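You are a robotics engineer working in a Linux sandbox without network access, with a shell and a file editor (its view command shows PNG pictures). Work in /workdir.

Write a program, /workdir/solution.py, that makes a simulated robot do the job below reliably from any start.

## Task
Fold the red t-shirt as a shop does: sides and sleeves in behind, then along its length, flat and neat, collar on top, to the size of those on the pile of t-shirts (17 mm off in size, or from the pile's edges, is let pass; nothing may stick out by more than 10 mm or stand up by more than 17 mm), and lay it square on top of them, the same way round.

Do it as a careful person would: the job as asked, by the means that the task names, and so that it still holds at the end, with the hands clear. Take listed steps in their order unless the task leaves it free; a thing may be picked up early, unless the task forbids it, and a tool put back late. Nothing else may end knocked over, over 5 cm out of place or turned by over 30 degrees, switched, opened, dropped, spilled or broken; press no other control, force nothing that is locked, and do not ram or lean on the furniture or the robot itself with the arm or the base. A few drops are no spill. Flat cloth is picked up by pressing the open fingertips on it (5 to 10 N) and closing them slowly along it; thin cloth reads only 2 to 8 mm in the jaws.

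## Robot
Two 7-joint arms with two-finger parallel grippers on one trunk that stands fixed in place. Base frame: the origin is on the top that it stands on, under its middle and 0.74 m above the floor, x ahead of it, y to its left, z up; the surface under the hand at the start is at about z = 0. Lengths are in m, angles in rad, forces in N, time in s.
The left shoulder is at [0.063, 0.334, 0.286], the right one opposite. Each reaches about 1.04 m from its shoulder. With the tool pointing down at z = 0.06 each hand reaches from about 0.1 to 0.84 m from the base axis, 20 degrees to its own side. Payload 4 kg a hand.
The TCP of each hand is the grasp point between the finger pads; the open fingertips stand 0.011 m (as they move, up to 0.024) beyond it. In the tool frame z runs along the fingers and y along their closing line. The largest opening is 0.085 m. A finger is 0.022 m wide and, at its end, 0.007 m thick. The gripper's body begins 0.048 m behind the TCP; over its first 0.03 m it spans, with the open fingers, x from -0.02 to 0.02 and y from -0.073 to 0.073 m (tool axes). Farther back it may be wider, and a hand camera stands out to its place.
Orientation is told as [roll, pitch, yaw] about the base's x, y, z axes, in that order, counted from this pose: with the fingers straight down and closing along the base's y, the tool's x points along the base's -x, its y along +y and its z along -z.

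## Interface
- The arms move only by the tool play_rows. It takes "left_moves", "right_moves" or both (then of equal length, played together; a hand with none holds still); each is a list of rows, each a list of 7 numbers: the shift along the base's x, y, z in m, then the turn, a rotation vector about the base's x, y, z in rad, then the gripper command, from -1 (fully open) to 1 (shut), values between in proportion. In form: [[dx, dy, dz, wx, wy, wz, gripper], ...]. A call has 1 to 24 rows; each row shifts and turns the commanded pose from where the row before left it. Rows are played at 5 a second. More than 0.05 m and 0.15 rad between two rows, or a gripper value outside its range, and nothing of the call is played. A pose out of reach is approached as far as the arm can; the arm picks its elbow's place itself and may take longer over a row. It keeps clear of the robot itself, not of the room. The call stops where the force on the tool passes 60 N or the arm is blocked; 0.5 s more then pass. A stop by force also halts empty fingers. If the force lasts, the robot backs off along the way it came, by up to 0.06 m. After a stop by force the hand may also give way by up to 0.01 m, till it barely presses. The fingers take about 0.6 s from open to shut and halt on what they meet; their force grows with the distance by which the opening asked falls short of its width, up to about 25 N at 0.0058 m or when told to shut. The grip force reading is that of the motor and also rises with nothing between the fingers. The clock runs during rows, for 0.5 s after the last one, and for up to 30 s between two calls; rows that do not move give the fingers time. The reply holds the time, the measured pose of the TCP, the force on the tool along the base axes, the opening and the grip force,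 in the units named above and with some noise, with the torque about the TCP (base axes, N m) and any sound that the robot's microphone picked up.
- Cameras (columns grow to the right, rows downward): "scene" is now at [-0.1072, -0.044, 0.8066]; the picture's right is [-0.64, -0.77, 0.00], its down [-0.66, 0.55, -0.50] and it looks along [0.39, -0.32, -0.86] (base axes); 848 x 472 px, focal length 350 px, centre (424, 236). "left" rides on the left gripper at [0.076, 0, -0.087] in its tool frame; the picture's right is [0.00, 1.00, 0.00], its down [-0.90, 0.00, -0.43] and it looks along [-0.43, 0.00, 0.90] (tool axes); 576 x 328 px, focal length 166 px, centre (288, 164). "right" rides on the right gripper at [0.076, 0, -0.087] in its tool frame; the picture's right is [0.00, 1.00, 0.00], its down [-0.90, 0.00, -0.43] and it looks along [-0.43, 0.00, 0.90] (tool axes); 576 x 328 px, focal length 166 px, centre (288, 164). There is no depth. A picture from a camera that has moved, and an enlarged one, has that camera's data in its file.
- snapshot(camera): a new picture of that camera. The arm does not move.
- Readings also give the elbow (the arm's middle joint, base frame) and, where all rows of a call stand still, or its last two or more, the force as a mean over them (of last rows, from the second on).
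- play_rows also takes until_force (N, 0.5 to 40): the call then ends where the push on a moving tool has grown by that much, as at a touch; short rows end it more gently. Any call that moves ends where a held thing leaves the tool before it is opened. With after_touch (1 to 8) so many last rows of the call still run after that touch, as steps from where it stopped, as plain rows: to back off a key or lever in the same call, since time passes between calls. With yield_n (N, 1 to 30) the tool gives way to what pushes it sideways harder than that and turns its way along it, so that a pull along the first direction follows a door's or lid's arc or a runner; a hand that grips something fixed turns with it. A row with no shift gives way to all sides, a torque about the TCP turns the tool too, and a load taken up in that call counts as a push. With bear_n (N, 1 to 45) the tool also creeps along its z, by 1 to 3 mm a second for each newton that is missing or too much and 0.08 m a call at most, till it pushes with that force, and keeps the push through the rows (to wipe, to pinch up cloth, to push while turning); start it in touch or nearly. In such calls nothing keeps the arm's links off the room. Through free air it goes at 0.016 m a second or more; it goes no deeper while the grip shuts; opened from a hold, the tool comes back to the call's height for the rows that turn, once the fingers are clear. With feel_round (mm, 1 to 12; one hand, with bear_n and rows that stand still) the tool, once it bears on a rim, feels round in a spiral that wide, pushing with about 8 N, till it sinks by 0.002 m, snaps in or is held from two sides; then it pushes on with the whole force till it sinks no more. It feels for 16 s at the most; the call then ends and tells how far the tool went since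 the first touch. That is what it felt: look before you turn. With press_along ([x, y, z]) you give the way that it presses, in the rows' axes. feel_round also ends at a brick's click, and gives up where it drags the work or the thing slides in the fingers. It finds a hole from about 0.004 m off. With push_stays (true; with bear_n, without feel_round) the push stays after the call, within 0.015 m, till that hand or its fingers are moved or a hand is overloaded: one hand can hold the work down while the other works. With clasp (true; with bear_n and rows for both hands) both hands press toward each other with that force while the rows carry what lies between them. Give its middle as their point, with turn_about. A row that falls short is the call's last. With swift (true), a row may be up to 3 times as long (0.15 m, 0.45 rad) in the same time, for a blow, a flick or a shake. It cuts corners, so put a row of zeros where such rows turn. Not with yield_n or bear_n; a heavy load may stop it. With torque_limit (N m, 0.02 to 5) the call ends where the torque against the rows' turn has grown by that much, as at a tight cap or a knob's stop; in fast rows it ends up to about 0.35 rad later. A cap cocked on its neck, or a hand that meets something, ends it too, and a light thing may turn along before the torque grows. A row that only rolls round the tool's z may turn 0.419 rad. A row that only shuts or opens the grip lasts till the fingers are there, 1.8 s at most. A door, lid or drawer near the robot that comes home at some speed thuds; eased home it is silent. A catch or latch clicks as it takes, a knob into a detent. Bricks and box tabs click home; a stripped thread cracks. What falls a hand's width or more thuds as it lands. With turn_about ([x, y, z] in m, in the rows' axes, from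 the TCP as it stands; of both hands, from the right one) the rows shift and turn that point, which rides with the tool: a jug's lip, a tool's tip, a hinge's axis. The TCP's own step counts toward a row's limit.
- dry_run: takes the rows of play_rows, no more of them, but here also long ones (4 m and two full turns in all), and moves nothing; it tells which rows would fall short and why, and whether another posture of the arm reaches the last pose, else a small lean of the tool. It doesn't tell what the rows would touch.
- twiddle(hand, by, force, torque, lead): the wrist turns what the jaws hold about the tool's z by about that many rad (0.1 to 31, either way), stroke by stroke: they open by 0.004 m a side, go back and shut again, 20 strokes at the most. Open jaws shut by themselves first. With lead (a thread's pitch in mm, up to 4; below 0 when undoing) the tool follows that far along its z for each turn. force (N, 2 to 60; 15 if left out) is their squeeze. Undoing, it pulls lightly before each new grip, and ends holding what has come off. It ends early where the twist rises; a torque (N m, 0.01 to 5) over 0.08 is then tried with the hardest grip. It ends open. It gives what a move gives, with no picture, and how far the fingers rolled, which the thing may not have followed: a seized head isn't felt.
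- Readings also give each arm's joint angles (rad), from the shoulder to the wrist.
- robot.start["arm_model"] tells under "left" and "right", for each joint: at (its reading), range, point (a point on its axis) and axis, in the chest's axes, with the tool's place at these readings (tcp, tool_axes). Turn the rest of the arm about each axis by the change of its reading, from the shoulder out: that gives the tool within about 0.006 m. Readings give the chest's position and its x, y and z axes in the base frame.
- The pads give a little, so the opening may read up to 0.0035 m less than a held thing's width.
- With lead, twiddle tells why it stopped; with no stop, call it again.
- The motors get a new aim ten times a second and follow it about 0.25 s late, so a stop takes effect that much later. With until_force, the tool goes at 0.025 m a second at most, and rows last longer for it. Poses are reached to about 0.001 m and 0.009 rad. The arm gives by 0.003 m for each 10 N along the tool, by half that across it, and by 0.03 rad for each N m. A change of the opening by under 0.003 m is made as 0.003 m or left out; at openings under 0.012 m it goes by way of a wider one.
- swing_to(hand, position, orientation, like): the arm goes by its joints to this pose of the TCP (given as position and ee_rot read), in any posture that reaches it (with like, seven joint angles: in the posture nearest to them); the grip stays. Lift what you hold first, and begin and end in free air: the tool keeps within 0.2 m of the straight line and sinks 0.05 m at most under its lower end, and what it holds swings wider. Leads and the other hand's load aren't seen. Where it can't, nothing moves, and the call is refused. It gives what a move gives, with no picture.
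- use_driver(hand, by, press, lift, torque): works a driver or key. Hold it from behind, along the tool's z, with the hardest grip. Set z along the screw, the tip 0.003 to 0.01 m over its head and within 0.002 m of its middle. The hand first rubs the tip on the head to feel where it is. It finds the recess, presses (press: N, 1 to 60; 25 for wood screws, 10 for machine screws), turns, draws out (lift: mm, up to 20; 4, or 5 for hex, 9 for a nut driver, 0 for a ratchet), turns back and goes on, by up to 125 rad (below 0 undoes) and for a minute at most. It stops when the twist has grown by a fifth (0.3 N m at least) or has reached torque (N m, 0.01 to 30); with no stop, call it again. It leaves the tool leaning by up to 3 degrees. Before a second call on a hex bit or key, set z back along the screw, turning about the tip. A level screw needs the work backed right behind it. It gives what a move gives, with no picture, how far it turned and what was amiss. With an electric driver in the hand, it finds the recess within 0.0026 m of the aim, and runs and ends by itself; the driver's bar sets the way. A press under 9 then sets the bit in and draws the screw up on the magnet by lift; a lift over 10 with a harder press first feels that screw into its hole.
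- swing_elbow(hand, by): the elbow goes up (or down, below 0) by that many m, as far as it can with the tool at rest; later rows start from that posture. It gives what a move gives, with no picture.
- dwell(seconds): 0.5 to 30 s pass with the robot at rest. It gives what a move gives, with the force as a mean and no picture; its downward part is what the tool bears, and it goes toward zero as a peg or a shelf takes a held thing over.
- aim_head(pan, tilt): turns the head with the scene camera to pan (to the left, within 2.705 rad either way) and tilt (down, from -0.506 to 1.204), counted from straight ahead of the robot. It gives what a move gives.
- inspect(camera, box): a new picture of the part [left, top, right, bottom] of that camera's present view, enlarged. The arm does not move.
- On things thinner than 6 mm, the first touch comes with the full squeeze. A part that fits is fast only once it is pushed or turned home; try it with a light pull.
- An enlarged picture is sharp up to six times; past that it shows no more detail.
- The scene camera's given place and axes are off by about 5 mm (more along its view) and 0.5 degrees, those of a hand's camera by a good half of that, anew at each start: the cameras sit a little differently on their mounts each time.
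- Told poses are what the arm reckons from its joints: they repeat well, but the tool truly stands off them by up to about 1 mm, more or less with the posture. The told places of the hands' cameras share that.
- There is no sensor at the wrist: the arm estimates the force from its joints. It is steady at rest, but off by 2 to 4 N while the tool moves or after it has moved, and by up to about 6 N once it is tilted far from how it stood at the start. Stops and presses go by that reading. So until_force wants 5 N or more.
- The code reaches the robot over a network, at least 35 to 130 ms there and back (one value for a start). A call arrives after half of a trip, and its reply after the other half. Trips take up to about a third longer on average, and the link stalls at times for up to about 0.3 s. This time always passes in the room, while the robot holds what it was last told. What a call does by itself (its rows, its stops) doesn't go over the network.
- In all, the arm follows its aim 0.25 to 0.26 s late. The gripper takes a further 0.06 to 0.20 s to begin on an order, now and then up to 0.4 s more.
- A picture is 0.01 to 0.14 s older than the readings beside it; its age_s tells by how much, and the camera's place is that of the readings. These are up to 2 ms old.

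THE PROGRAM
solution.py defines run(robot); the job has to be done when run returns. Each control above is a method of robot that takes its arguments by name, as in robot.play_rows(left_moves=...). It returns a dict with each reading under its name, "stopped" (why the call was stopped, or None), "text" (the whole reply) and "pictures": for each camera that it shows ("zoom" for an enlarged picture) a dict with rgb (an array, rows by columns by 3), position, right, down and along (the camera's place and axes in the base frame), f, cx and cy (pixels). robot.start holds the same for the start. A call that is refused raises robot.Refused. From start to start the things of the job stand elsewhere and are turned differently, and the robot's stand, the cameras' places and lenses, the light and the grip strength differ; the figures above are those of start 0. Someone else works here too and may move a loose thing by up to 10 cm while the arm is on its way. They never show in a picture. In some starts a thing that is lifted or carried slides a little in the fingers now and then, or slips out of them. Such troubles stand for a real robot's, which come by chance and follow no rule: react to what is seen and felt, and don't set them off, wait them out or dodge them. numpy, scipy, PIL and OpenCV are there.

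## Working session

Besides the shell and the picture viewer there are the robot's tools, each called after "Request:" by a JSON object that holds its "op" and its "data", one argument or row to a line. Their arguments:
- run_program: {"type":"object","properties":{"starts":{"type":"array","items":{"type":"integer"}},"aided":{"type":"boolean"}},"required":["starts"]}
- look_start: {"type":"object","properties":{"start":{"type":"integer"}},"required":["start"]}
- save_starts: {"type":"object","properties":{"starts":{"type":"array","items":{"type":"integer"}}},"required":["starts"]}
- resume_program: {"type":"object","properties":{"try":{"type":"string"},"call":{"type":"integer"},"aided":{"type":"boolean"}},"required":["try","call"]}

Start 0 reads:
clock: 0.0
left_position: [0.5416, -0.0424, 0.3119]
left_ee_rot: [0.0, 0.0, 0.0]
left_force: [0.0, 0.0, 0.0]
left_ft_torque: [0.0, 0.0, 0.0]
left_finger_gap: 0.0852
left_finger_force: 0.0
left_joint angles: [0.6, 0.792, -0.176, 0.663, 0.126, 1.693, 2.433]
left_elbow: [0.3088, 0.166, 0.582]
right_position: [0.4563, -0.5429, 0.2832]
right_ee_rot: [0.0, 0.0, 0.0]
right_force: [0.0, 0.0, 0.0]
right_ft_torque: [0.0, 0.0, 0.0]
right_finger_gap: 0.0852
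right_finger_force: 0.1
right_joint angles: [-0.061, 0.393, 0.637, 1.51, -0.237, 1.318, -2.419]
right_elbow: [0.2241, -0.3469, 0.673]
chest position: [0.0, -0.0001, 0.2859]
chest axes: [[1.0, -0.0002, 0.0], [0.0002, 1.0, 0.0], [0.0, 0.0, 1.0]]
head pan, tilt: [-0.695, 1.042]
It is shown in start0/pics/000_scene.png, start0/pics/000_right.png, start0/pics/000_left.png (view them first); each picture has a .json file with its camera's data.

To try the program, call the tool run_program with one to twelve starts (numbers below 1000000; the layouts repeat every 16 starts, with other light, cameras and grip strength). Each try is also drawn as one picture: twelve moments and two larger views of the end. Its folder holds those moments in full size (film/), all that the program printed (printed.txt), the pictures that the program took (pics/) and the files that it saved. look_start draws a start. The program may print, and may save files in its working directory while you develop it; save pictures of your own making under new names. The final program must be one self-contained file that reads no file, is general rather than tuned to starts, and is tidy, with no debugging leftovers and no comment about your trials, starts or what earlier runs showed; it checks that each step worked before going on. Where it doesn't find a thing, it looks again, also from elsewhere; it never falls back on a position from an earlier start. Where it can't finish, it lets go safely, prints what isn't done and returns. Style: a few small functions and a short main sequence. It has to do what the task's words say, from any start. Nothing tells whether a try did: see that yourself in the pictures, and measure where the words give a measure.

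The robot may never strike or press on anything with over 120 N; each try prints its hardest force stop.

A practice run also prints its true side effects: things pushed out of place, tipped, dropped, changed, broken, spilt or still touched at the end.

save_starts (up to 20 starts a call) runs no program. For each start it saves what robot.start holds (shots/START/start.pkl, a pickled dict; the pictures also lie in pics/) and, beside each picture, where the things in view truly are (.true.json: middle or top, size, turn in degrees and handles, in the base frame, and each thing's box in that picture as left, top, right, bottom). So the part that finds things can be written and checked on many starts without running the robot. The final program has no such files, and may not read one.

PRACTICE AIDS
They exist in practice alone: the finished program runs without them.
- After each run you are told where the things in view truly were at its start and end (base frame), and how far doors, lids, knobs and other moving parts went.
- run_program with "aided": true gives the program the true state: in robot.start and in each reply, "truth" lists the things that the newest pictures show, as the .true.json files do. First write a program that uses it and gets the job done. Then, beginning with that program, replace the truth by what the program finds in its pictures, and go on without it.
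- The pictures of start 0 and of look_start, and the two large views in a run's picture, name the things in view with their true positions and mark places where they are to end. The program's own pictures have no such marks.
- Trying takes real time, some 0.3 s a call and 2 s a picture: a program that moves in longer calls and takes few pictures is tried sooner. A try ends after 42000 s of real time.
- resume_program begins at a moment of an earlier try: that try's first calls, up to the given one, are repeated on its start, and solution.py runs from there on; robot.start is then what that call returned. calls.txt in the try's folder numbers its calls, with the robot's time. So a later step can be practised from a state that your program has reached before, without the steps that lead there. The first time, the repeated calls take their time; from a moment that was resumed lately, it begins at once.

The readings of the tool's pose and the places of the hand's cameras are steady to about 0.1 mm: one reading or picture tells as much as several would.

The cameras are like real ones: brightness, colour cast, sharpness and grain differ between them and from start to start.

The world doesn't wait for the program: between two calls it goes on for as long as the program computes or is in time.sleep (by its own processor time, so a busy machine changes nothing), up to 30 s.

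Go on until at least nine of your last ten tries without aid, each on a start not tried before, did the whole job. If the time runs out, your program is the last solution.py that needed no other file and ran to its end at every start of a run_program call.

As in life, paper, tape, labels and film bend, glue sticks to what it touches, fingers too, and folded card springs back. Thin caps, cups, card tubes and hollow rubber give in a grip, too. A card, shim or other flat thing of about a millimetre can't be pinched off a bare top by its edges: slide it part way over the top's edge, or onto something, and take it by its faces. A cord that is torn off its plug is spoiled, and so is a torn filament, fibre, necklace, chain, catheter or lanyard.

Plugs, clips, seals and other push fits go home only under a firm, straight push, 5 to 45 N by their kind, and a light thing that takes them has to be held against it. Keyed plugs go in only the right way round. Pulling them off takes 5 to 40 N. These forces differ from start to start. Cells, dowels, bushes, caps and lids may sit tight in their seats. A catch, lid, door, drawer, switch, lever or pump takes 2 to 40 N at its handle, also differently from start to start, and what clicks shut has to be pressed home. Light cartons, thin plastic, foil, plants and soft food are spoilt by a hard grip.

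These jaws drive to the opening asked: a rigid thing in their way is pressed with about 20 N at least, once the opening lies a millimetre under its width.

```bash
cd /workdir && ls -laR . | head -50 && cat start0/pics/*.json && nproc && free -g && python3 --version
```

```text
.:
total 16
drwxr-xr-x  4 agent agent 4096 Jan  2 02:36 .
drwxr-xr-x 22 root  root  4096 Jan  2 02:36 ..
drwxr-xr-x  2 agent agent 4096 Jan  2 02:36 pics
drwxr-xr-x  3 agent agent 4096 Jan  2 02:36 start0

./pics:
total 8
drwxr-xr-x 2 agent agent 4096 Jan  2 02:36 .
drwxr-xr-x 4 agent agent 4096 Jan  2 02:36 ..

./start0:
total 12
drwxr-xr-x 3 agent agent 4096 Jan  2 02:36 .
drwxr-xr-x 4 agent agent 4096 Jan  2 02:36 ..
drwxr-xr-x 2 agent agent 4096 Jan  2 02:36 pics

./start0/pics:
total 1080
drwxr-xr-x 2 agent agent   4096 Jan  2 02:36 .
drwxr-xr-x 3 agent agent   4096 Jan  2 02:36 ..
-rw-r--r-- 1 agent agent    196 Jan  1  1970 000_left.json
-rw-r--r-- 1 agent agent 222952 Jan  1  1970 000_left.png
-rw-r--r-- 1 agent agent    196 Jan  1  1970 000_right.json
-rw-r--r-- 1 agent agent 272421 Jan  1  1970 000_right.png
-rw-r--r-- 1 agent agent    200 Jan  1  1970 000_scene.json
-rw-r--r-- 1 agent agent 582025 Jan  1  1970 000_scene.png
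{"position": [0.4659, -0.0425, 0.3991], "right": [-0.0015, 1.0, 0.0005], "down": [0.9028, 0.0011, 0.4301], "along": [0.4301, 0.0011, -0.9028], "f": 165.5, "cx": 288.0, "cy": 164.0, "age_s": 0.041}{"position": [0.3808, -0.5424, 0.3708], "right": [-0.0014, 1.0, 0.0002], "down": [0.9028, 0.0011, 0.4301], "along": [0.4301, 0.0008, -0.9028], "f": 165.5, "cx": 288.0, "cy": 164.0, "age_s": 0.053}{"position": [-0.1072, -0.044, 0.8066], "right": [-0.6408, -0.7677, 0.0], "down": [-0.6631, 0.5535, -0.5038], "along": [0.3868, -0.3229, -0.8638], "f": 349.7, "cx": 424.0, "cy": 236.0, "age_s": 0.052}2
               total        used        free      shared  buff/cache   available
Mem:               3           0           3           0           0           3
Swap:              0           0           0
Python 3.13.15
```

View /workdir/start0/pics/000_scene.png

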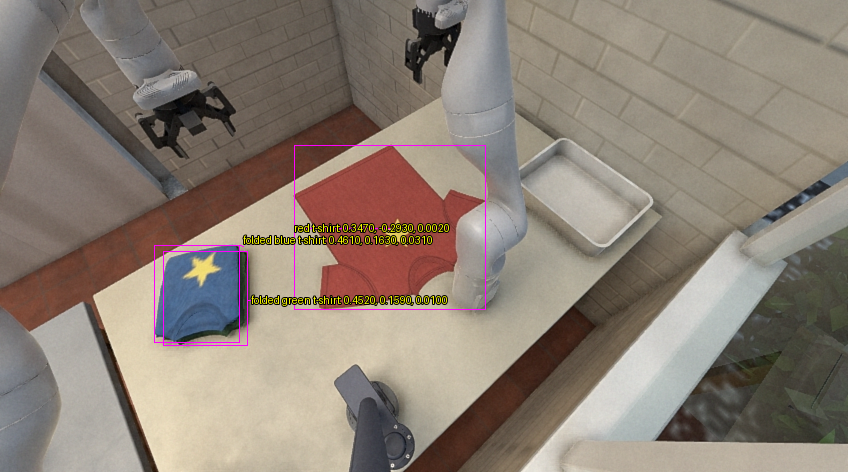

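View /workdir/start0/pics/000_right.png

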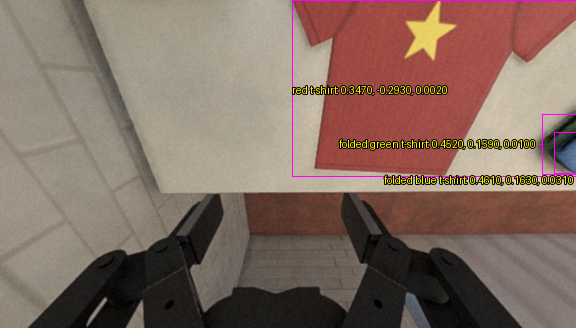

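View /workdir/start0/pics/000_left.png

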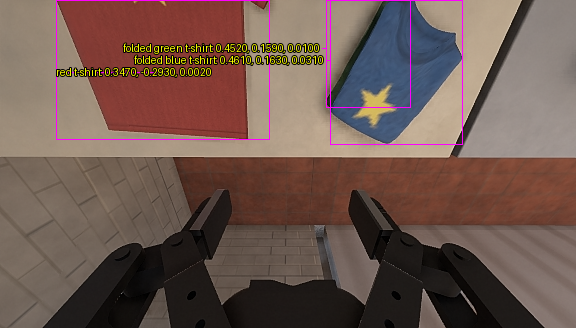

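Request:
{"op": "save_starts", "data": {
  "starts": [0,1,2,3,4,5,6,7,8,9,10,11,12,13,14,15]
}}

```text
shots/0: start.pkl, pics/000_scene.true.json, pics/000_right.true.json, pics/000_left.true.json
shots/1: start.pkl, pics/000_scene.true.json, pics/000_right.true.json, pics/000_left.true.json
shots/2: start.pkl, pics/000_scene.true.json, pics/000_right.true.json, pics/000_left.true.json
shots/3: start.pkl, pics/000_scene.true.json, pics/000_right.true.json, pics/000_left.true.json
shots/4: start.pkl, pics/000_scene.true.json, pics/000_right.true.json, pics/000_left.true.json
shots/5: start.pkl, pics/000_scene.true.json, pics/000_right.true.json, pics/000_left.true.json
shots/6: start.pkl, pics/000_scene.true.json, pics/000_right.true.json, pics/000_left.true.json
shots/7: start.pkl, pics/000_scene.true.json, pics/000_right.true.json, pics/000_left.true.json
shots/8: start.pkl, pics/000_scene.true.json, pics/000_right.true.json, pics/000_left.true.json
shots/9: start.pkl, pics/000_scene.true.json, pics/000_right.true.json, pics/000_left.true.json
shots/10: start.pkl, pics/000_scene.true.json, pics/000_right.true.json, pics/000_left.true.json
shots/11: start.pkl, pics/000_scene.true.json, pics/000_right.true.json, pics/000_left.true.json
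shots/12: start.pkl, pics/000_scene.true.json, pics/000_right.true.json, pics/000_left.true.json
shots/13: start.pkl, pics/000_scene.true.json, pics/000_right.true.json, pics/000_left.true.json
shots/14: start.pkl, pics/000_scene.true.json, pics/000_right.true.json, pics/000_left.true.json
shots/15: start.pkl, pics/000_scene.true.json, pics/000_right.true.json, pics/000_left.true.json
```

Request:
{"op": "look_start", "data": {
  "start": 1
}}

```text
clock: 0.0
left_position: [0.3745, -0.0354, 0.2461]
left_ee_rot: [0.0, 0.0, 0.0]
left_force: [0.0, 0.0, 0.0]
left_ft_torque: [0.0, 0.0, 0.0]
left_finger_gap: 0.0853
left_finger_force: 0.1
left_joint angles: [0.78, 0.464, -0.12, 1.457, 0.058, 1.223, 2.236]
left_elbow: [0.1981, 0.202, 0.662]
right_position: [0.474, -0.5213, 0.2752]
right_ee_rot: [0.0, 0.0, 0.0]
right_force: [0.0, 0.0, 0.0]
right_ft_torque: [0.0, 0.0, 0.0]
right_finger_gap: 0.0853
right_finger_force: 0.1
right_joint angles: [0.024, 0.422, 0.688, 1.508, -0.274, 1.307, -2.45]
right_elbow: [0.2361, -0.3331, 0.668]
chest position: [-0.0, 0.0003, 0.2858]
chest axes: [[1.0, 0.0, 0.0], [0.0, 1.0, 0.0], [0.0, 0.0, 1.0]]
head pan, tilt: [-0.716, 1.115]
pictures: runs/002_start1/pics/000_scene.png, runs/002_start1/pics/000_right.png, runs/002_start1/pics/000_left.png
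```

```bash
cd /workdir && ls -R shots/0 runs; cat shots/0/pics/000_scene.true.json; echo; python3 -c "
import pickle
d=pickle.load(open('shots/0/start.pkl','rb'))
for k,v in d.items():
    if k=='pictures':
        for c,p in v.items(): print(c,{a:(b if a!='rgb' else b.shape) for a,b in p.items()})
    else: print(k,':',v)
"
```

```text
runs:
002_start1

runs/002_start1:
pics

runs/002_start1/pics:
000_left.json
000_left.png
000_right.json
000_right.png
000_scene.json
000_scene.png

shots/0:
pics
start.pkl

shots/0/pics:
000_left.json
000_left.png
000_left.true.json
000_right.json
000_right.png
000_right.true.json
000_scene.json
000_scene.png
000_scene.true.json
{"time_s": 0.0, "things": [{"name": "red t-shirt", "centre": [0.347, -0.293, 0.002], "corners": [[0.589, -0.142, 0.002], [0.249, -0.033, 0.003], [0.216, -0.537, 0.003], [0.567, -0.474, 0.002]], "top_z": 0.008, "own_corners": [[0.567, -0.474, 0.002], [0.589, -0.142, 0.002], [0.249, -0.033, 0.003], [0.216, -0.537, 0.003]], "lies_open": 1.0, "neck": [0.144, -0.279, 0.002], "box": [294, 145, 485, 309]}, {"name": "folded blue t-shirt", "centre": [0.461, 0.163, 0.031], "size": [0.189, 0.229, 0.021], "yaw": 63.0, "tilt": 0, "foot_top_z": [0.021, 0.042], "box": [154, 245, 239, 342]}, {"name": "folded green t-shirt", "centre": [0.452, 0.159, 0.01], "size": [0.189, 0.229, 0.021], "yaw": 60.0, "tilt": 0, "foot_top_z": [-0.002, 0.022], "box": [163, 251, 247, 345]}]}
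stopped : None
text : clock: 0.0
left_position: [0.5416, -0.0424, 0.3119]
left_ee_rot: [0.0, 0.0, 0.0]
left_force: [0.0, 0.0, 0.0]
left_ft_torque: [0.0, 0.0, 0.0]
left_finger_gap: 0.0852
left_finger_force: 0.0
left_joint angles: [0.6, 0.792, -0.176, 0.663, 0.126, 1.693, 2.433]
left_elbow: [0.3088, 0.166, 0.582]
right_position: [0.4563, -0.5429, 0.2832]
right_ee_rot: [0.0, 0.0, 0.0]
right_force: [0.0, 0.0, 0.0]
right_ft_torque: [0.0, 0.0, 0.0]
right_finger_gap: 0.0852
right_finger_force: 0.1
right_joint angles: [-0.061, 0.393, 0.637, 1.51, -0.237, 1.318, -2.419]
right_elbow: [0.2241, -0.3469, 0.673]
chest position: [0.0, -0.0001, 0.2859]
chest axes: [[1.0, -0.0002, 0.0], [0.0002, 1.0, 0.0], [0.0, 0.0, 1.0]]
head pan, tilt: [-0.695, 1.042]
clock : 0.0
left_position : [0.5416, -0.0424, 0.3119]
left_ee_rot : [0.0, 0.0, 0.0]
left_force : [0.0, 0.0, 0.0]
left_ft_torque : [0.0, 0.0, 0.0]
left_finger_gap : 0.0852
left_finger_force : 0.0
left_joint angles : [0.6, 0.792, -0.176, 0.663, 0.126, 1.693, 2.433]
left_elbow : [0.3088, 0.166, 0.582]
right_position : [0.4563, -0.5429, 0.2832]
right_ee_rot : [0.0, 0.0, 0.0]
right_force : [0.0, 0.0, 0.0]
right_ft_torque : [0.0, 0.0, 0.0]
right_finger_gap : 0.0852
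right_finger_force : 0.1
right_joint angles : [-0.061, 0.393, 0.637, 1.51, -0.237, 1.318, -2.419]
right_elbow : [0.2241, -0.3469, 0.673]
chest position : [0.0, -0.0001, 0.2859]
chest axes : [[1.0, -0.0002, 0.0], [0.0002, 1.0, 0.0], [0.0, 0.0, 1.0]]
head pan, tilt : [-0.695, 1.042]
scene {'position': array([-0.1072, -0.044 ,  0.8066]), 'right': array([-0.6408, -0.7677,  0.    ]), 'down': array([-0.6631,  0.5535, -0.5038]), 'along': array([ 0.3868, -0.3229, -0.8638]), 'f': 349.7, 'cx': 424.0, 'cy': 236.0, 'age_s': 0.052, 'rgb': (472, 848, 3)}
right {'position': array([ 0.3808, -0.5424,  0.3708]), 'right': array([-1.4e-03,  1.0e+00,  2.0e-04]), 'down': array([0.9028, 0.0011, 0.4301]), 'along': array([ 4.301e-01,  8.000e-04, -9.028e-01]), 'f': 165.5, 'cx': 288.0, 'cy': 164.0, 'age_s': 0.053, 'rgb': (328, 576, 3)}
left {'position': array([ 0.4659, -0.0425,  0.3991]), 'right': array([-1.5e-03,  1.0e+00,  5.0e-04]), 'down': array([0.9028, 0.0011, 0.4301]), 'along': array([ 0.4301,  0.0011, -0.9028]), 'f': 165.5, 'cx': 288.0, 'cy': 164.0, 'age_s': 0.041, 'rgb': (328, 576, 3)}
arm_model : {'left': {'at': [0.60039, 0.79168, -0.1761, 0.66305, 0.12601, 1.69384, 2.43212], 'range': [[-3.05433, 3.05433], [-2.19911, 2.19911], [-3.05433, 3.05433], [0.03491, 2.53073], [-3.05433, 3.05433], [-2.04204, 2.04204], [-3.05433, 3.05433]], 'point': [[0.06, 0.33, -0.1283], [0.063, 0.3344, 0.0], [0.1901, 0.2551, 0.1479], [0.3095, 0.1658, 0.2965], [0.4622, 0.0264, 0.3229], [0.5419, -0.0422, 0.3359], [0.5418, -0.0424, 0.1684]], 'axis': [[0.0, 0.0, -1.0], [0.565, 0.8251, 0.0], [0.5871, -0.402, 0.7027], [0.6578, 0.7428, -0.1247], [0.7531, -0.6464, 0.1227], [0.6513, 0.7589, 0.0002], [0.0001, 0.0001, -1.0]], 'slides': [False, False, False, False, False, False, False], 'tcp': [0.5418, -0.0423, 0.0264], 'tool_axes':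 [[-1.0, -0.0002, -0.0001], [-0.0002, 1.0, 0.0001], [0.0001, 0.0001, -1.0]]}, 'right': {'at': [-0.06161, 0.3934, 0.6367, 1.50936, -0.23771, 1.31703, -2.4199], 'range': [[-3.05433, 3.05433], [-2.19911, 2.19911], [-3.05433, 3.05433], [0.03491, 2.53073], [-3.05433, 3.05433], [-2.04204, 2.04204], [-3.05433, 3.05433]], 'point': [[0.06, -0.33, -0.1283], [0.0597, -0.3354, 0.0], [0.1397, -0.3467, 0.1944], [0.224, -0.3468, 0.3872], [0.3793, -0.4751, 0.3335], [0.4564, -0.5428, 0.3069], [0.4566, -0.5426, 0.1395]], 'axis': [[0.0, 0.0, 1.0], [0.0616, 0.9981, 0.0], [-0.3825, 0.0236, -0.9236], [0.5977, 0.7687, -0.2279], [-0.7268, 0.6395, 0.2508], [0.6606, 0.7507, 0.0001], [-0.0002, 0.0001, 1.0]], 'slides': [False, False, False, False, False, False, False], 'tcp': [0.4566, -0.5427, -0.0026], 'tool_axes': [[-1.0, -0.0001, -0.0002], [-0.0001, 1.0, -0.0001], [0.0002, -0.0001, -1.0]]}}
```

```bash
cd /workdir && python3 -c "
import json
for i in range(16):
    print('---',i)
    d=json.load(open(f'shots/{i}/pics/000_scene.true.json'))
    for t in (d if isinstance(d,list) else d.get('things',d)): print(t)
"
python3 -c "
from PIL import Image
for k in range(4):
    im=Image.new('RGB',(848*2,472*2))
    for j in range(4):
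        im.paste(Image.open(f'shots/{4*k+j}/pics/000_scene.png'),((j%2)*848,(j//2)*472))
    im.save(f'pics/m{k}.png')
"; pip list 2>/dev/null
```

```text
--- 0
{'name': 'red t-shirt', 'centre': [0.347, -0.293, 0.002], 'corners': [[0.589, -0.142, 0.002], [0.249, -0.033, 0.003], [0.216, -0.537, 0.003], [0.567, -0.474, 0.002]], 'top_z': 0.008, 'own_corners': [[0.567, -0.474, 0.002], [0.589, -0.142, 0.002], [0.249, -0.033, 0.003], [0.216, -0.537, 0.003]], 'lies_open': 1.0, 'neck': [0.144, -0.279, 0.002], 'box': [294, 145, 485, 309]}
{'name': 'folded blue t-shirt', 'centre': [0.461, 0.163, 0.031], 'size': [0.189, 0.229, 0.021], 'yaw': 63.0, 'tilt': 0, 'foot_top_z': [0.021, 0.042], 'box': [154, 245, 239, 342]}
{'name': 'folded green t-shirt', 'centre': [0.452, 0.159, 0.01], 'size': [0.189, 0.229, 0.021], 'yaw': 60.0, 'tilt': 0, 'foot_top_z': [-0.002, 0.022], 'box': [163, 251, 247, 345]}
--- 1
{'name': 'red t-shirt', 'centre': [0.339, -0.294, 0.002], 'corners': [[0.578, -0.449, 0.002], [0.562, -0.117, 0.002], [0.212, -0.048, 0.003], [0.238, -0.552, 0.002]], 'top_z': 0.009, 'own_corners': [[0.578, -0.449, 0.002], [0.562, -0.117, 0.002], [0.212, -0.048, 0.003], [0.238, -0.552, 0.002]], 'lies_open': 1.0, 'neck': [0.136, -0.304, 0.002], 'box': [278, 116, 478, 291]}
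{'name': 'folded blue t-shirt', 'centre': [0.414, 0.156, 0.031], 'size': [0.189, 0.229, 0.021], 'yaw': 83.0, 'tilt': 0, 'foot_top_z': [0.021, 0.042], 'box': [152, 229, 255, 337]}
{'name': 'folded green t-shirt', 'centre': [0.404, 0.16, 0.01], 'size': [0.189, 0.229, 0.021], 'yaw': 80.0, 'tilt': 0, 'foot_top_z': [-0.002, 0.022], 'box': [183, 233, 262, 339]}
--- 2
{'name': 'red t-shirt', 'centre': [0.345, -0.289, 0.002], 'corners': [[0.589, -0.435, 0.002], [0.562, -0.103, 0.002], [0.21, -0.047, 0.003], [0.252, -0.55, 0.003]], 'top_z': 0.008, 'own_corners': [[0.589, -0.435, 0.002], [0.562, -0.103, 0.002], [0.21, -0.047, 0.003], [0.252, -0.55, 0.003]], 'lies_open': 1.0, 'neck': [0.143, -0.306, 0.002], 'box': [387, 157, 601, 333]}
{'name': 'folded blue t-shirt', 'centre': [0.335, 0.178, 0.031], 'size': [0.189, 0.229, 0.021], 'yaw': 119.0, 'tilt': 0, 'foot_top_z': [0.021, 0.042], 'box': [223, 238, 340, 349]}
{'name': 'folded green t-shirt', 'centre': [0.329, 0.174, 0.01], 'size': [0.189, 0.229, 0.021], 'yaw': 117.0, 'tilt': 0, 'foot_top_z': [-0.002, 0.022], 'box': [273, 242, 345, 352]}
--- 3
{'name': 'red t-shirt', 'centre': [0.351, -0.307, 0.002], 'corners': [[0.594, -0.158, 0.002], [0.256, -0.046, 0.003], [0.217, -0.549, 0.003], [0.569, -0.49, 0.002]], 'top_z': 0.009, 'own_corners': [[0.569, -0.49, 0.002], [0.594, -0.158, 0.002], [0.256, -0.046, 0.003], [0.217, -0.549, 0.003]], 'lies_open': 1.0, 'neck': [0.149, -0.291, 0.002], 'box': [285, 164, 482, 342]}
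{'name': 'folded blue t-shirt', 'centre': [0.486, 0.166, 0.031], 'size': [0.189, 0.229, 0.021], 'yaw': 99.0, 'tilt': 0, 'foot_top_z': [0.021, 0.042], 'box': [110, 269, 230, 384]}
{'name': 'folded green t-shirt', 'centre': [0.475, 0.155, 0.01], 'size': [0.189, 0.229, 0.021], 'yaw': 96.0, 'tilt': 0, 'foot_top_z': [-0.002, 0.022], 'box': [158, 272, 237, 386]}
--- 4
{'name': 'red t-shirt', 'centre': [0.345, -0.322, 0.002], 'corners': [[0.601, -0.197, 0.002], [0.274, -0.054, 0.003], [0.189, -0.551, 0.003], [0.545, -0.525, 0.002]], 'top_z': 0.008, 'own_corners': [[0.545, -0.525, 0.002], [0.601, -0.197, 0.002], [0.274, -0.054, 0.003], [0.189, -0.551, 0.003]], 'lies_open': 1.0, 'neck': [0.145, -0.288, 0.002], 'box': [302, 117, 489, 279]}
{'name': 'folded blue t-shirt', 'centre': [0.427, 0.151, 0.031], 'size': [0.189, 0.229, 0.021], 'yaw': 105.0, 'tilt': 0, 'foot_top_z': [0.021, 0.042], 'box': [144, 231, 261, 338]}
{'name': 'folded green t-shirt', 'centre': [0.417, 0.138, 0.01], 'size': [0.189, 0.229, 0.021], 'yaw': 102.0, 'tilt': 0, 'foot_top_z': [-0.002, 0.022], 'box': [203, 234, 268, 340]}
--- 5
{'name': 'red t-shirt', 'centre': [0.404, -0.284, 0.002], 'corners': [[0.659, -0.156, 0.002], [0.331, -0.017, 0.003], [0.251, -0.515, 0.003], [0.606, -0.485, 0.002]], 'top_z': 0.011, 'own_corners': [[0.606, -0.485, 0.002], [0.659, -0.156, 0.002], [0.331, -0.017, 0.003], [0.251, -0.515, 0.003]], 'lies_open': 1.0, 'neck': [0.204, -0.252, 0.002], 'box': [411, 178, 588, 302]}
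{'name': 'folded blue t-shirt', 'centre': [0.491, 0.138, 0.031], 'size': [0.189, 0.229, 0.021], 'yaw': 109.0, 'tilt': 0, 'foot_top_z': [0.021, 0.042], 'box': [323, 188, 396, 254]}
{'name': 'folded green t-shirt', 'centre': [0.482, 0.128, 0.01], 'size': [0.189, 0.229, 0.021], 'yaw': 107.0, 'tilt': 0, 'foot_top_z': [-0.002, 0.022], 'box': [341, 193, 398, 257]}
{'name': 'white wash basket', 'centre': [0.12, -0.73, 0.033], 'size': [0.225, 0.295, 0.065], 'yaw': 90.0, 'tilt': 0, 'foot_top_z': [0.0, 0.065], 'box': [621, 244, 781, 368]}
--- 6
{'name': 'red t-shirt', 'centre': [0.335, -0.296, 0.002], 'corners': [[0.578, -0.444, 0.002], [0.553, -0.112, 0.002], [0.202, -0.053, 0.003], [0.239, -0.556, 0.003]], 'top_z': 0.008, 'own_corners': [[0.578, -0.444, 0.002], [0.553, -0.112, 0.002], [0.202, -0.053, 0.003], [0.239, -0.556, 0.003]], 'lies_open': 1.0, 'neck': [0.133, -0.311, 0.002], 'box': [254, 157, 467, 351]}
{'name': 'folded blue t-shirt', 'centre': [0.368, 0.201, 0.031], 'size': [0.189, 0.229, 0.021], 'yaw': 120.0, 'tilt': 0, 'foot_top_z': [0.021, 0.042], 'box': [89, 330, 228, 446]}
{'name': 'folded green t-shirt', 'centre': [0.362, 0.196, 0.01], 'size': [0.189, 0.229, 0.021], 'yaw': 118.0, 'tilt': 0, 'foot_top_z': [-0.002, 0.022], 'box': [153, 329, 237, 445]}
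--- 7
{'name': 'red t-shirt', 'centre': [0.342, -0.296, 0.002], 'corners': [[0.592, -0.433, 0.002], [0.552, -0.103, 0.002], [0.198, -0.059, 0.003], [0.258, -0.56, 0.002]], 'top_z': 0.008, 'own_corners': [[0.592, -0.433, 0.002], [0.552, -0.103, 0.002], [0.198, -0.059, 0.003], [0.258, -0.56, 0.002]], 'lies_open': 1.0, 'neck': [0.141, -0.32, 0.002], 'box': [369, 157, 528, 287]}
{'name': 'folded blue t-shirt', 'centre': [0.385, 0.173, 0.031], 'size': [0.189, 0.229, 0.021], 'yaw': 92.0, 'tilt': 0, 'foot_top_z': [0.021, 0.042], 'box': [258, 219, 332, 296]}
{'name': 'folded green t-shirt', 'centre': [0.375, 0.168, 0.01], 'size': [0.189, 0.229, 0.021], 'yaw': 90.0, 'tilt': 0, 'foot_top_z': [-0.002, 0.022], 'box': [274, 223, 336, 299]}
--- 8
{'name': 'red t-shirt', 'centre': [0.355, -0.166, 0.002], 'corners': [[0.429, 0.11, 0.002], [0.107, -0.043, 0.003], [0.426, -0.433, 0.003], [0.64, -0.148, 0.002]], 'top_z': 0.011, 'own_corners': [[0.64, -0.148, 0.002], [0.429, 0.11, 0.002], [0.107, -0.043, 0.003], [0.426, -0.433, 0.003]], 'lies_open': 1.0, 'neck': [0.198, -0.294, 0.002], 'box': [307, 188, 469, 337]}
{'name': 'white wash basket', 'centre': [0.495, -0.679, 0.033], 'size': [0.225, 0.295, 0.065], 'yaw': 135.0, 'tilt': 0, 'foot_top_z': [0.0, 0.065], 'box': [463, 128, 555, 189]}
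{'name': 'folded blue t-shirt', 'centre': [0.179, 0.203, 0.031], 'size': [0.189, 0.229, 0.021], 'yaw': 140.0, 'tilt': 0, 'foot_top_z': [0.021, 0.042], 'box': [234, 311, 339, 403]}
{'name': 'folded green t-shirt', 'centre': [0.176, 0.189, 0.01], 'size': [0.189, 0.229, 0.021], 'yaw': 138.0, 'tilt': 0, 'foot_top_z': [-0.002, 0.022], 'box': [277, 311, 344, 402]}
--- 9
{'name': 'red t-shirt', 'centre': [0.368, -0.26, 0.002], 'corners': [[0.61, -0.109, 0.002], [0.27, 0.0, 0.003], [0.237, -0.504, 0.003], [0.588, -0.441, 0.002]], 'top_z': 0.008, 'own_corners': [[0.588, -0.441, 0.002], [0.61, -0.109, 0.002], [0.27, 0.0, 0.003], [0.237, -0.504, 0.003]], 'lies_open': 1.0, 'neck': [0.165, -0.246, 0.002], 'box': [368, 161, 529, 291]}
{'name': 'folded blue t-shirt', 'centre': [0.341, 0.177, 0.031], 'size': [0.189, 0.229, 0.021], 'yaw': 123.0, 'tilt': 0, 'foot_top_z': [0.021, 0.042], 'box': [254, 236, 347, 320]}
{'name': 'folded green t-shirt', 'centre': [0.336, 0.172, 0.01], 'size': [0.189, 0.229, 0.021], 'yaw': 120.0, 'tilt': 0, 'foot_top_z': [-0.002, 0.022], 'box': [302, 238, 351, 322]}
--- 10
{'name': 'red t-shirt', 'centre': [0.365, -0.29, 0.002], 'corners': [[0.602, -0.449, 0.002], [0.59, -0.116, 0.002], [0.242, -0.042, 0.003], [0.259, -0.546, 0.003]], 'top_z': 0.008, 'own_corners': [[0.602, -0.449, 0.002], [0.59, -0.116, 0.002], [0.242, -0.042, 0.003], [0.259, -0.546, 0.003]], 'lies_open': 1.0, 'neck': [0.162, -0.297, 0.002], 'box': [362, 160, 517, 287]}
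{'name': 'folded blue t-shirt', 'centre': [0.366, 0.137, 0.031], 'size': [0.189, 0.229, 0.021], 'yaw': 80.0, 'tilt': 0, 'foot_top_z': [0.021, 0.042], 'box': [271, 234, 338, 312]}
{'name': 'folded green t-shirt', 'centre': [0.357, 0.14, 0.01], 'size': [0.189, 0.229, 0.021], 'yaw': 78.0, 'tilt': 0, 'foot_top_z': [-0.002, 0.022], 'box': [277, 239, 342, 315]}
--- 11
{'name': 'red t-shirt', 'centre': [0.367, -0.323, 0.002], 'corners': [[0.625, -0.202, 0.002], [0.301, -0.054, 0.003], [0.207, -0.549, 0.003], [0.563, -0.53, 0.002]], 'top_z': 0.009, 'own_corners': [[0.563, -0.53, 0.002], [0.625, -0.202, 0.002], [0.301, -0.054, 0.003], [0.207, -0.549, 0.003]], 'lies_open': 1.0, 'neck': [0.168, -0.285, 0.002], 'box': [339, 171, 502, 304]}
{'name': 'folded blue t-shirt', 'centre': [0.485, 0.136, 0.031], 'size': [0.189, 0.229, 0.021], 'yaw': 90.0, 'tilt': 0, 'foot_top_z': [0.021, 0.042], 'box': [205, 241, 290, 328]}
{'name': 'folded green t-shirt', 'centre': [0.475, 0.134, 0.01], 'size': [0.189, 0.229, 0.021], 'yaw': 87.0, 'tilt': 0, 'foot_top_z': [-0.002, 0.022], 'box': [227, 245, 295, 331]}
{'name': 'white wash basket', 'centre': [0.07, -0.73, 0.033], 'size': [0.225, 0.295, 0.065], 'yaw': 90.0, 'tilt': 0, 'foot_top_z': [0.0, 0.065], 'box': [536, 181, 650, 291]}
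--- 12
{'name': 'red t-shirt', 'centre': [0.35, -0.293, 0.002], 'corners': [[0.592, -0.444, 0.002], [0.57, -0.112, 0.002], [0.219, -0.049, 0.003], [0.252, -0.553, 0.003]], 'top_z': 0.008, 'own_corners': [[0.592, -0.444, 0.002], [0.57, -0.112, 0.002], [0.219, -0.049, 0.003], [0.252, -0.553, 0.003]], 'lies_open': 1.0, 'neck': [0.147, -0.307, 0.002], 'box': [346, 209, 502, 343]}
{'name': 'folded blue t-shirt', 'centre': [0.31, 0.196, 0.031], 'size': [0.189, 0.229, 0.021], 'yaw': 115.0, 'tilt': 0, 'foot_top_z': [0.021, 0.042], 'box': [217, 314, 317, 415]}
{'name': 'folded green t-shirt', 'centre': [0.303, 0.19, 0.01], 'size': [0.189, 0.229, 0.021], 'yaw': 113.0, 'tilt': 0, 'foot_top_z': [-0.002, 0.022], 'box': [265, 315, 323, 415]}
--- 13
{'name': 'red t-shirt', 'centre': [0.348, -0.299, 0.002], 'corners': [[0.589, -0.451, 0.002], [0.568, -0.119, 0.002], [0.218, -0.055, 0.003], [0.249, -0.558, 0.003]], 'top_z': 0.008, 'own_corners': [[0.589, -0.451, 0.002], [0.568, -0.119, 0.002], [0.218, -0.055, 0.003], [0.249, -0.558, 0.003]], 'lies_open': 1.0, 'neck': [0.145, -0.312, 0.002], 'box': [309, 151, 509, 324]}
{'name': 'folded blue t-shirt', 'centre': [0.344, 0.191, 0.031], 'size': [0.189, 0.229, 0.021], 'yaw': 91.0, 'tilt': 0, 'foot_top_z': [0.021, 0.042], 'box': [163, 279, 273, 399]}
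{'name': 'folded green t-shirt', 'centre': [0.334, 0.187, 0.01], 'size': [0.189, 0.229, 0.021], 'yaw': 89.0, 'tilt': 0, 'foot_top_z': [-0.002, 0.022], 'box': [195, 283, 279, 401]}
--- 14
{'name': 'red t-shirt', 'centre': [0.367, -0.315, 0.002], 'corners': [[0.608, -0.162, 0.002], [0.267, -0.056, 0.003], [0.237, -0.56, 0.003], [0.588, -0.495, 0.002]], 'top_z': 0.008, 'own_corners': [[0.588, -0.495, 0.002], [0.608, -0.162, 0.002], [0.267, -0.056, 0.003], [0.237, -0.56, 0.003]], 'lies_open': 1.0, 'neck': [0.164, -0.303, 0.002], 'box': [295, 206, 451, 346]}
{'name': 'folded blue t-shirt', 'centre': [0.317, 0.189, 0.031], 'size': [0.189, 0.229, 0.021], 'yaw': 65.0, 'tilt': 0, 'foot_top_z': [0.021, 0.042], 'box': [177, 350, 266, 470]}
{'name': 'folded green t-shirt', 'centre': [0.308, 0.185, 0.01], 'size': [0.189, 0.229, 0.021], 'yaw': 62.0, 'tilt': 0, 'foot_top_z': [-0.002, 0.022], 'box': [185, 354, 272, 472]}
--- 15
{'name': 'red t-shirt', 'centre': [0.362, -0.275, 0.002], 'corners': [[0.616, -0.145, 0.002], [0.286, -0.009, 0.003], [0.211, -0.507, 0.003], [0.566, -0.474, 0.002]], 'top_z': 0.009, 'own_corners': [[0.566, -0.474, 0.002], [0.616, -0.145, 0.002], [0.286, -0.009, 0.003], [0.211, -0.507, 0.003]], 'lies_open': 1.0, 'neck': [0.161, -0.245, 0.002], 'box': [356, 144, 553, 299]}
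{'name': 'folded blue t-shirt', 'centre': [0.332, 0.177, 0.031], 'size': [0.189, 0.229, 0.021], 'yaw': 76.0, 'tilt': 0, 'foot_top_z': [0.021, 0.042], 'box': [229, 236, 314, 330]}
{'name': 'folded green t-shirt', 'centre': [0.323, 0.177, 0.01], 'size': [0.189, 0.229, 0.021], 'yaw': 74.0, 'tilt': 0, 'foot_top_z': [-0.002, 0.022], 'box': [235, 243, 318, 334]}
```

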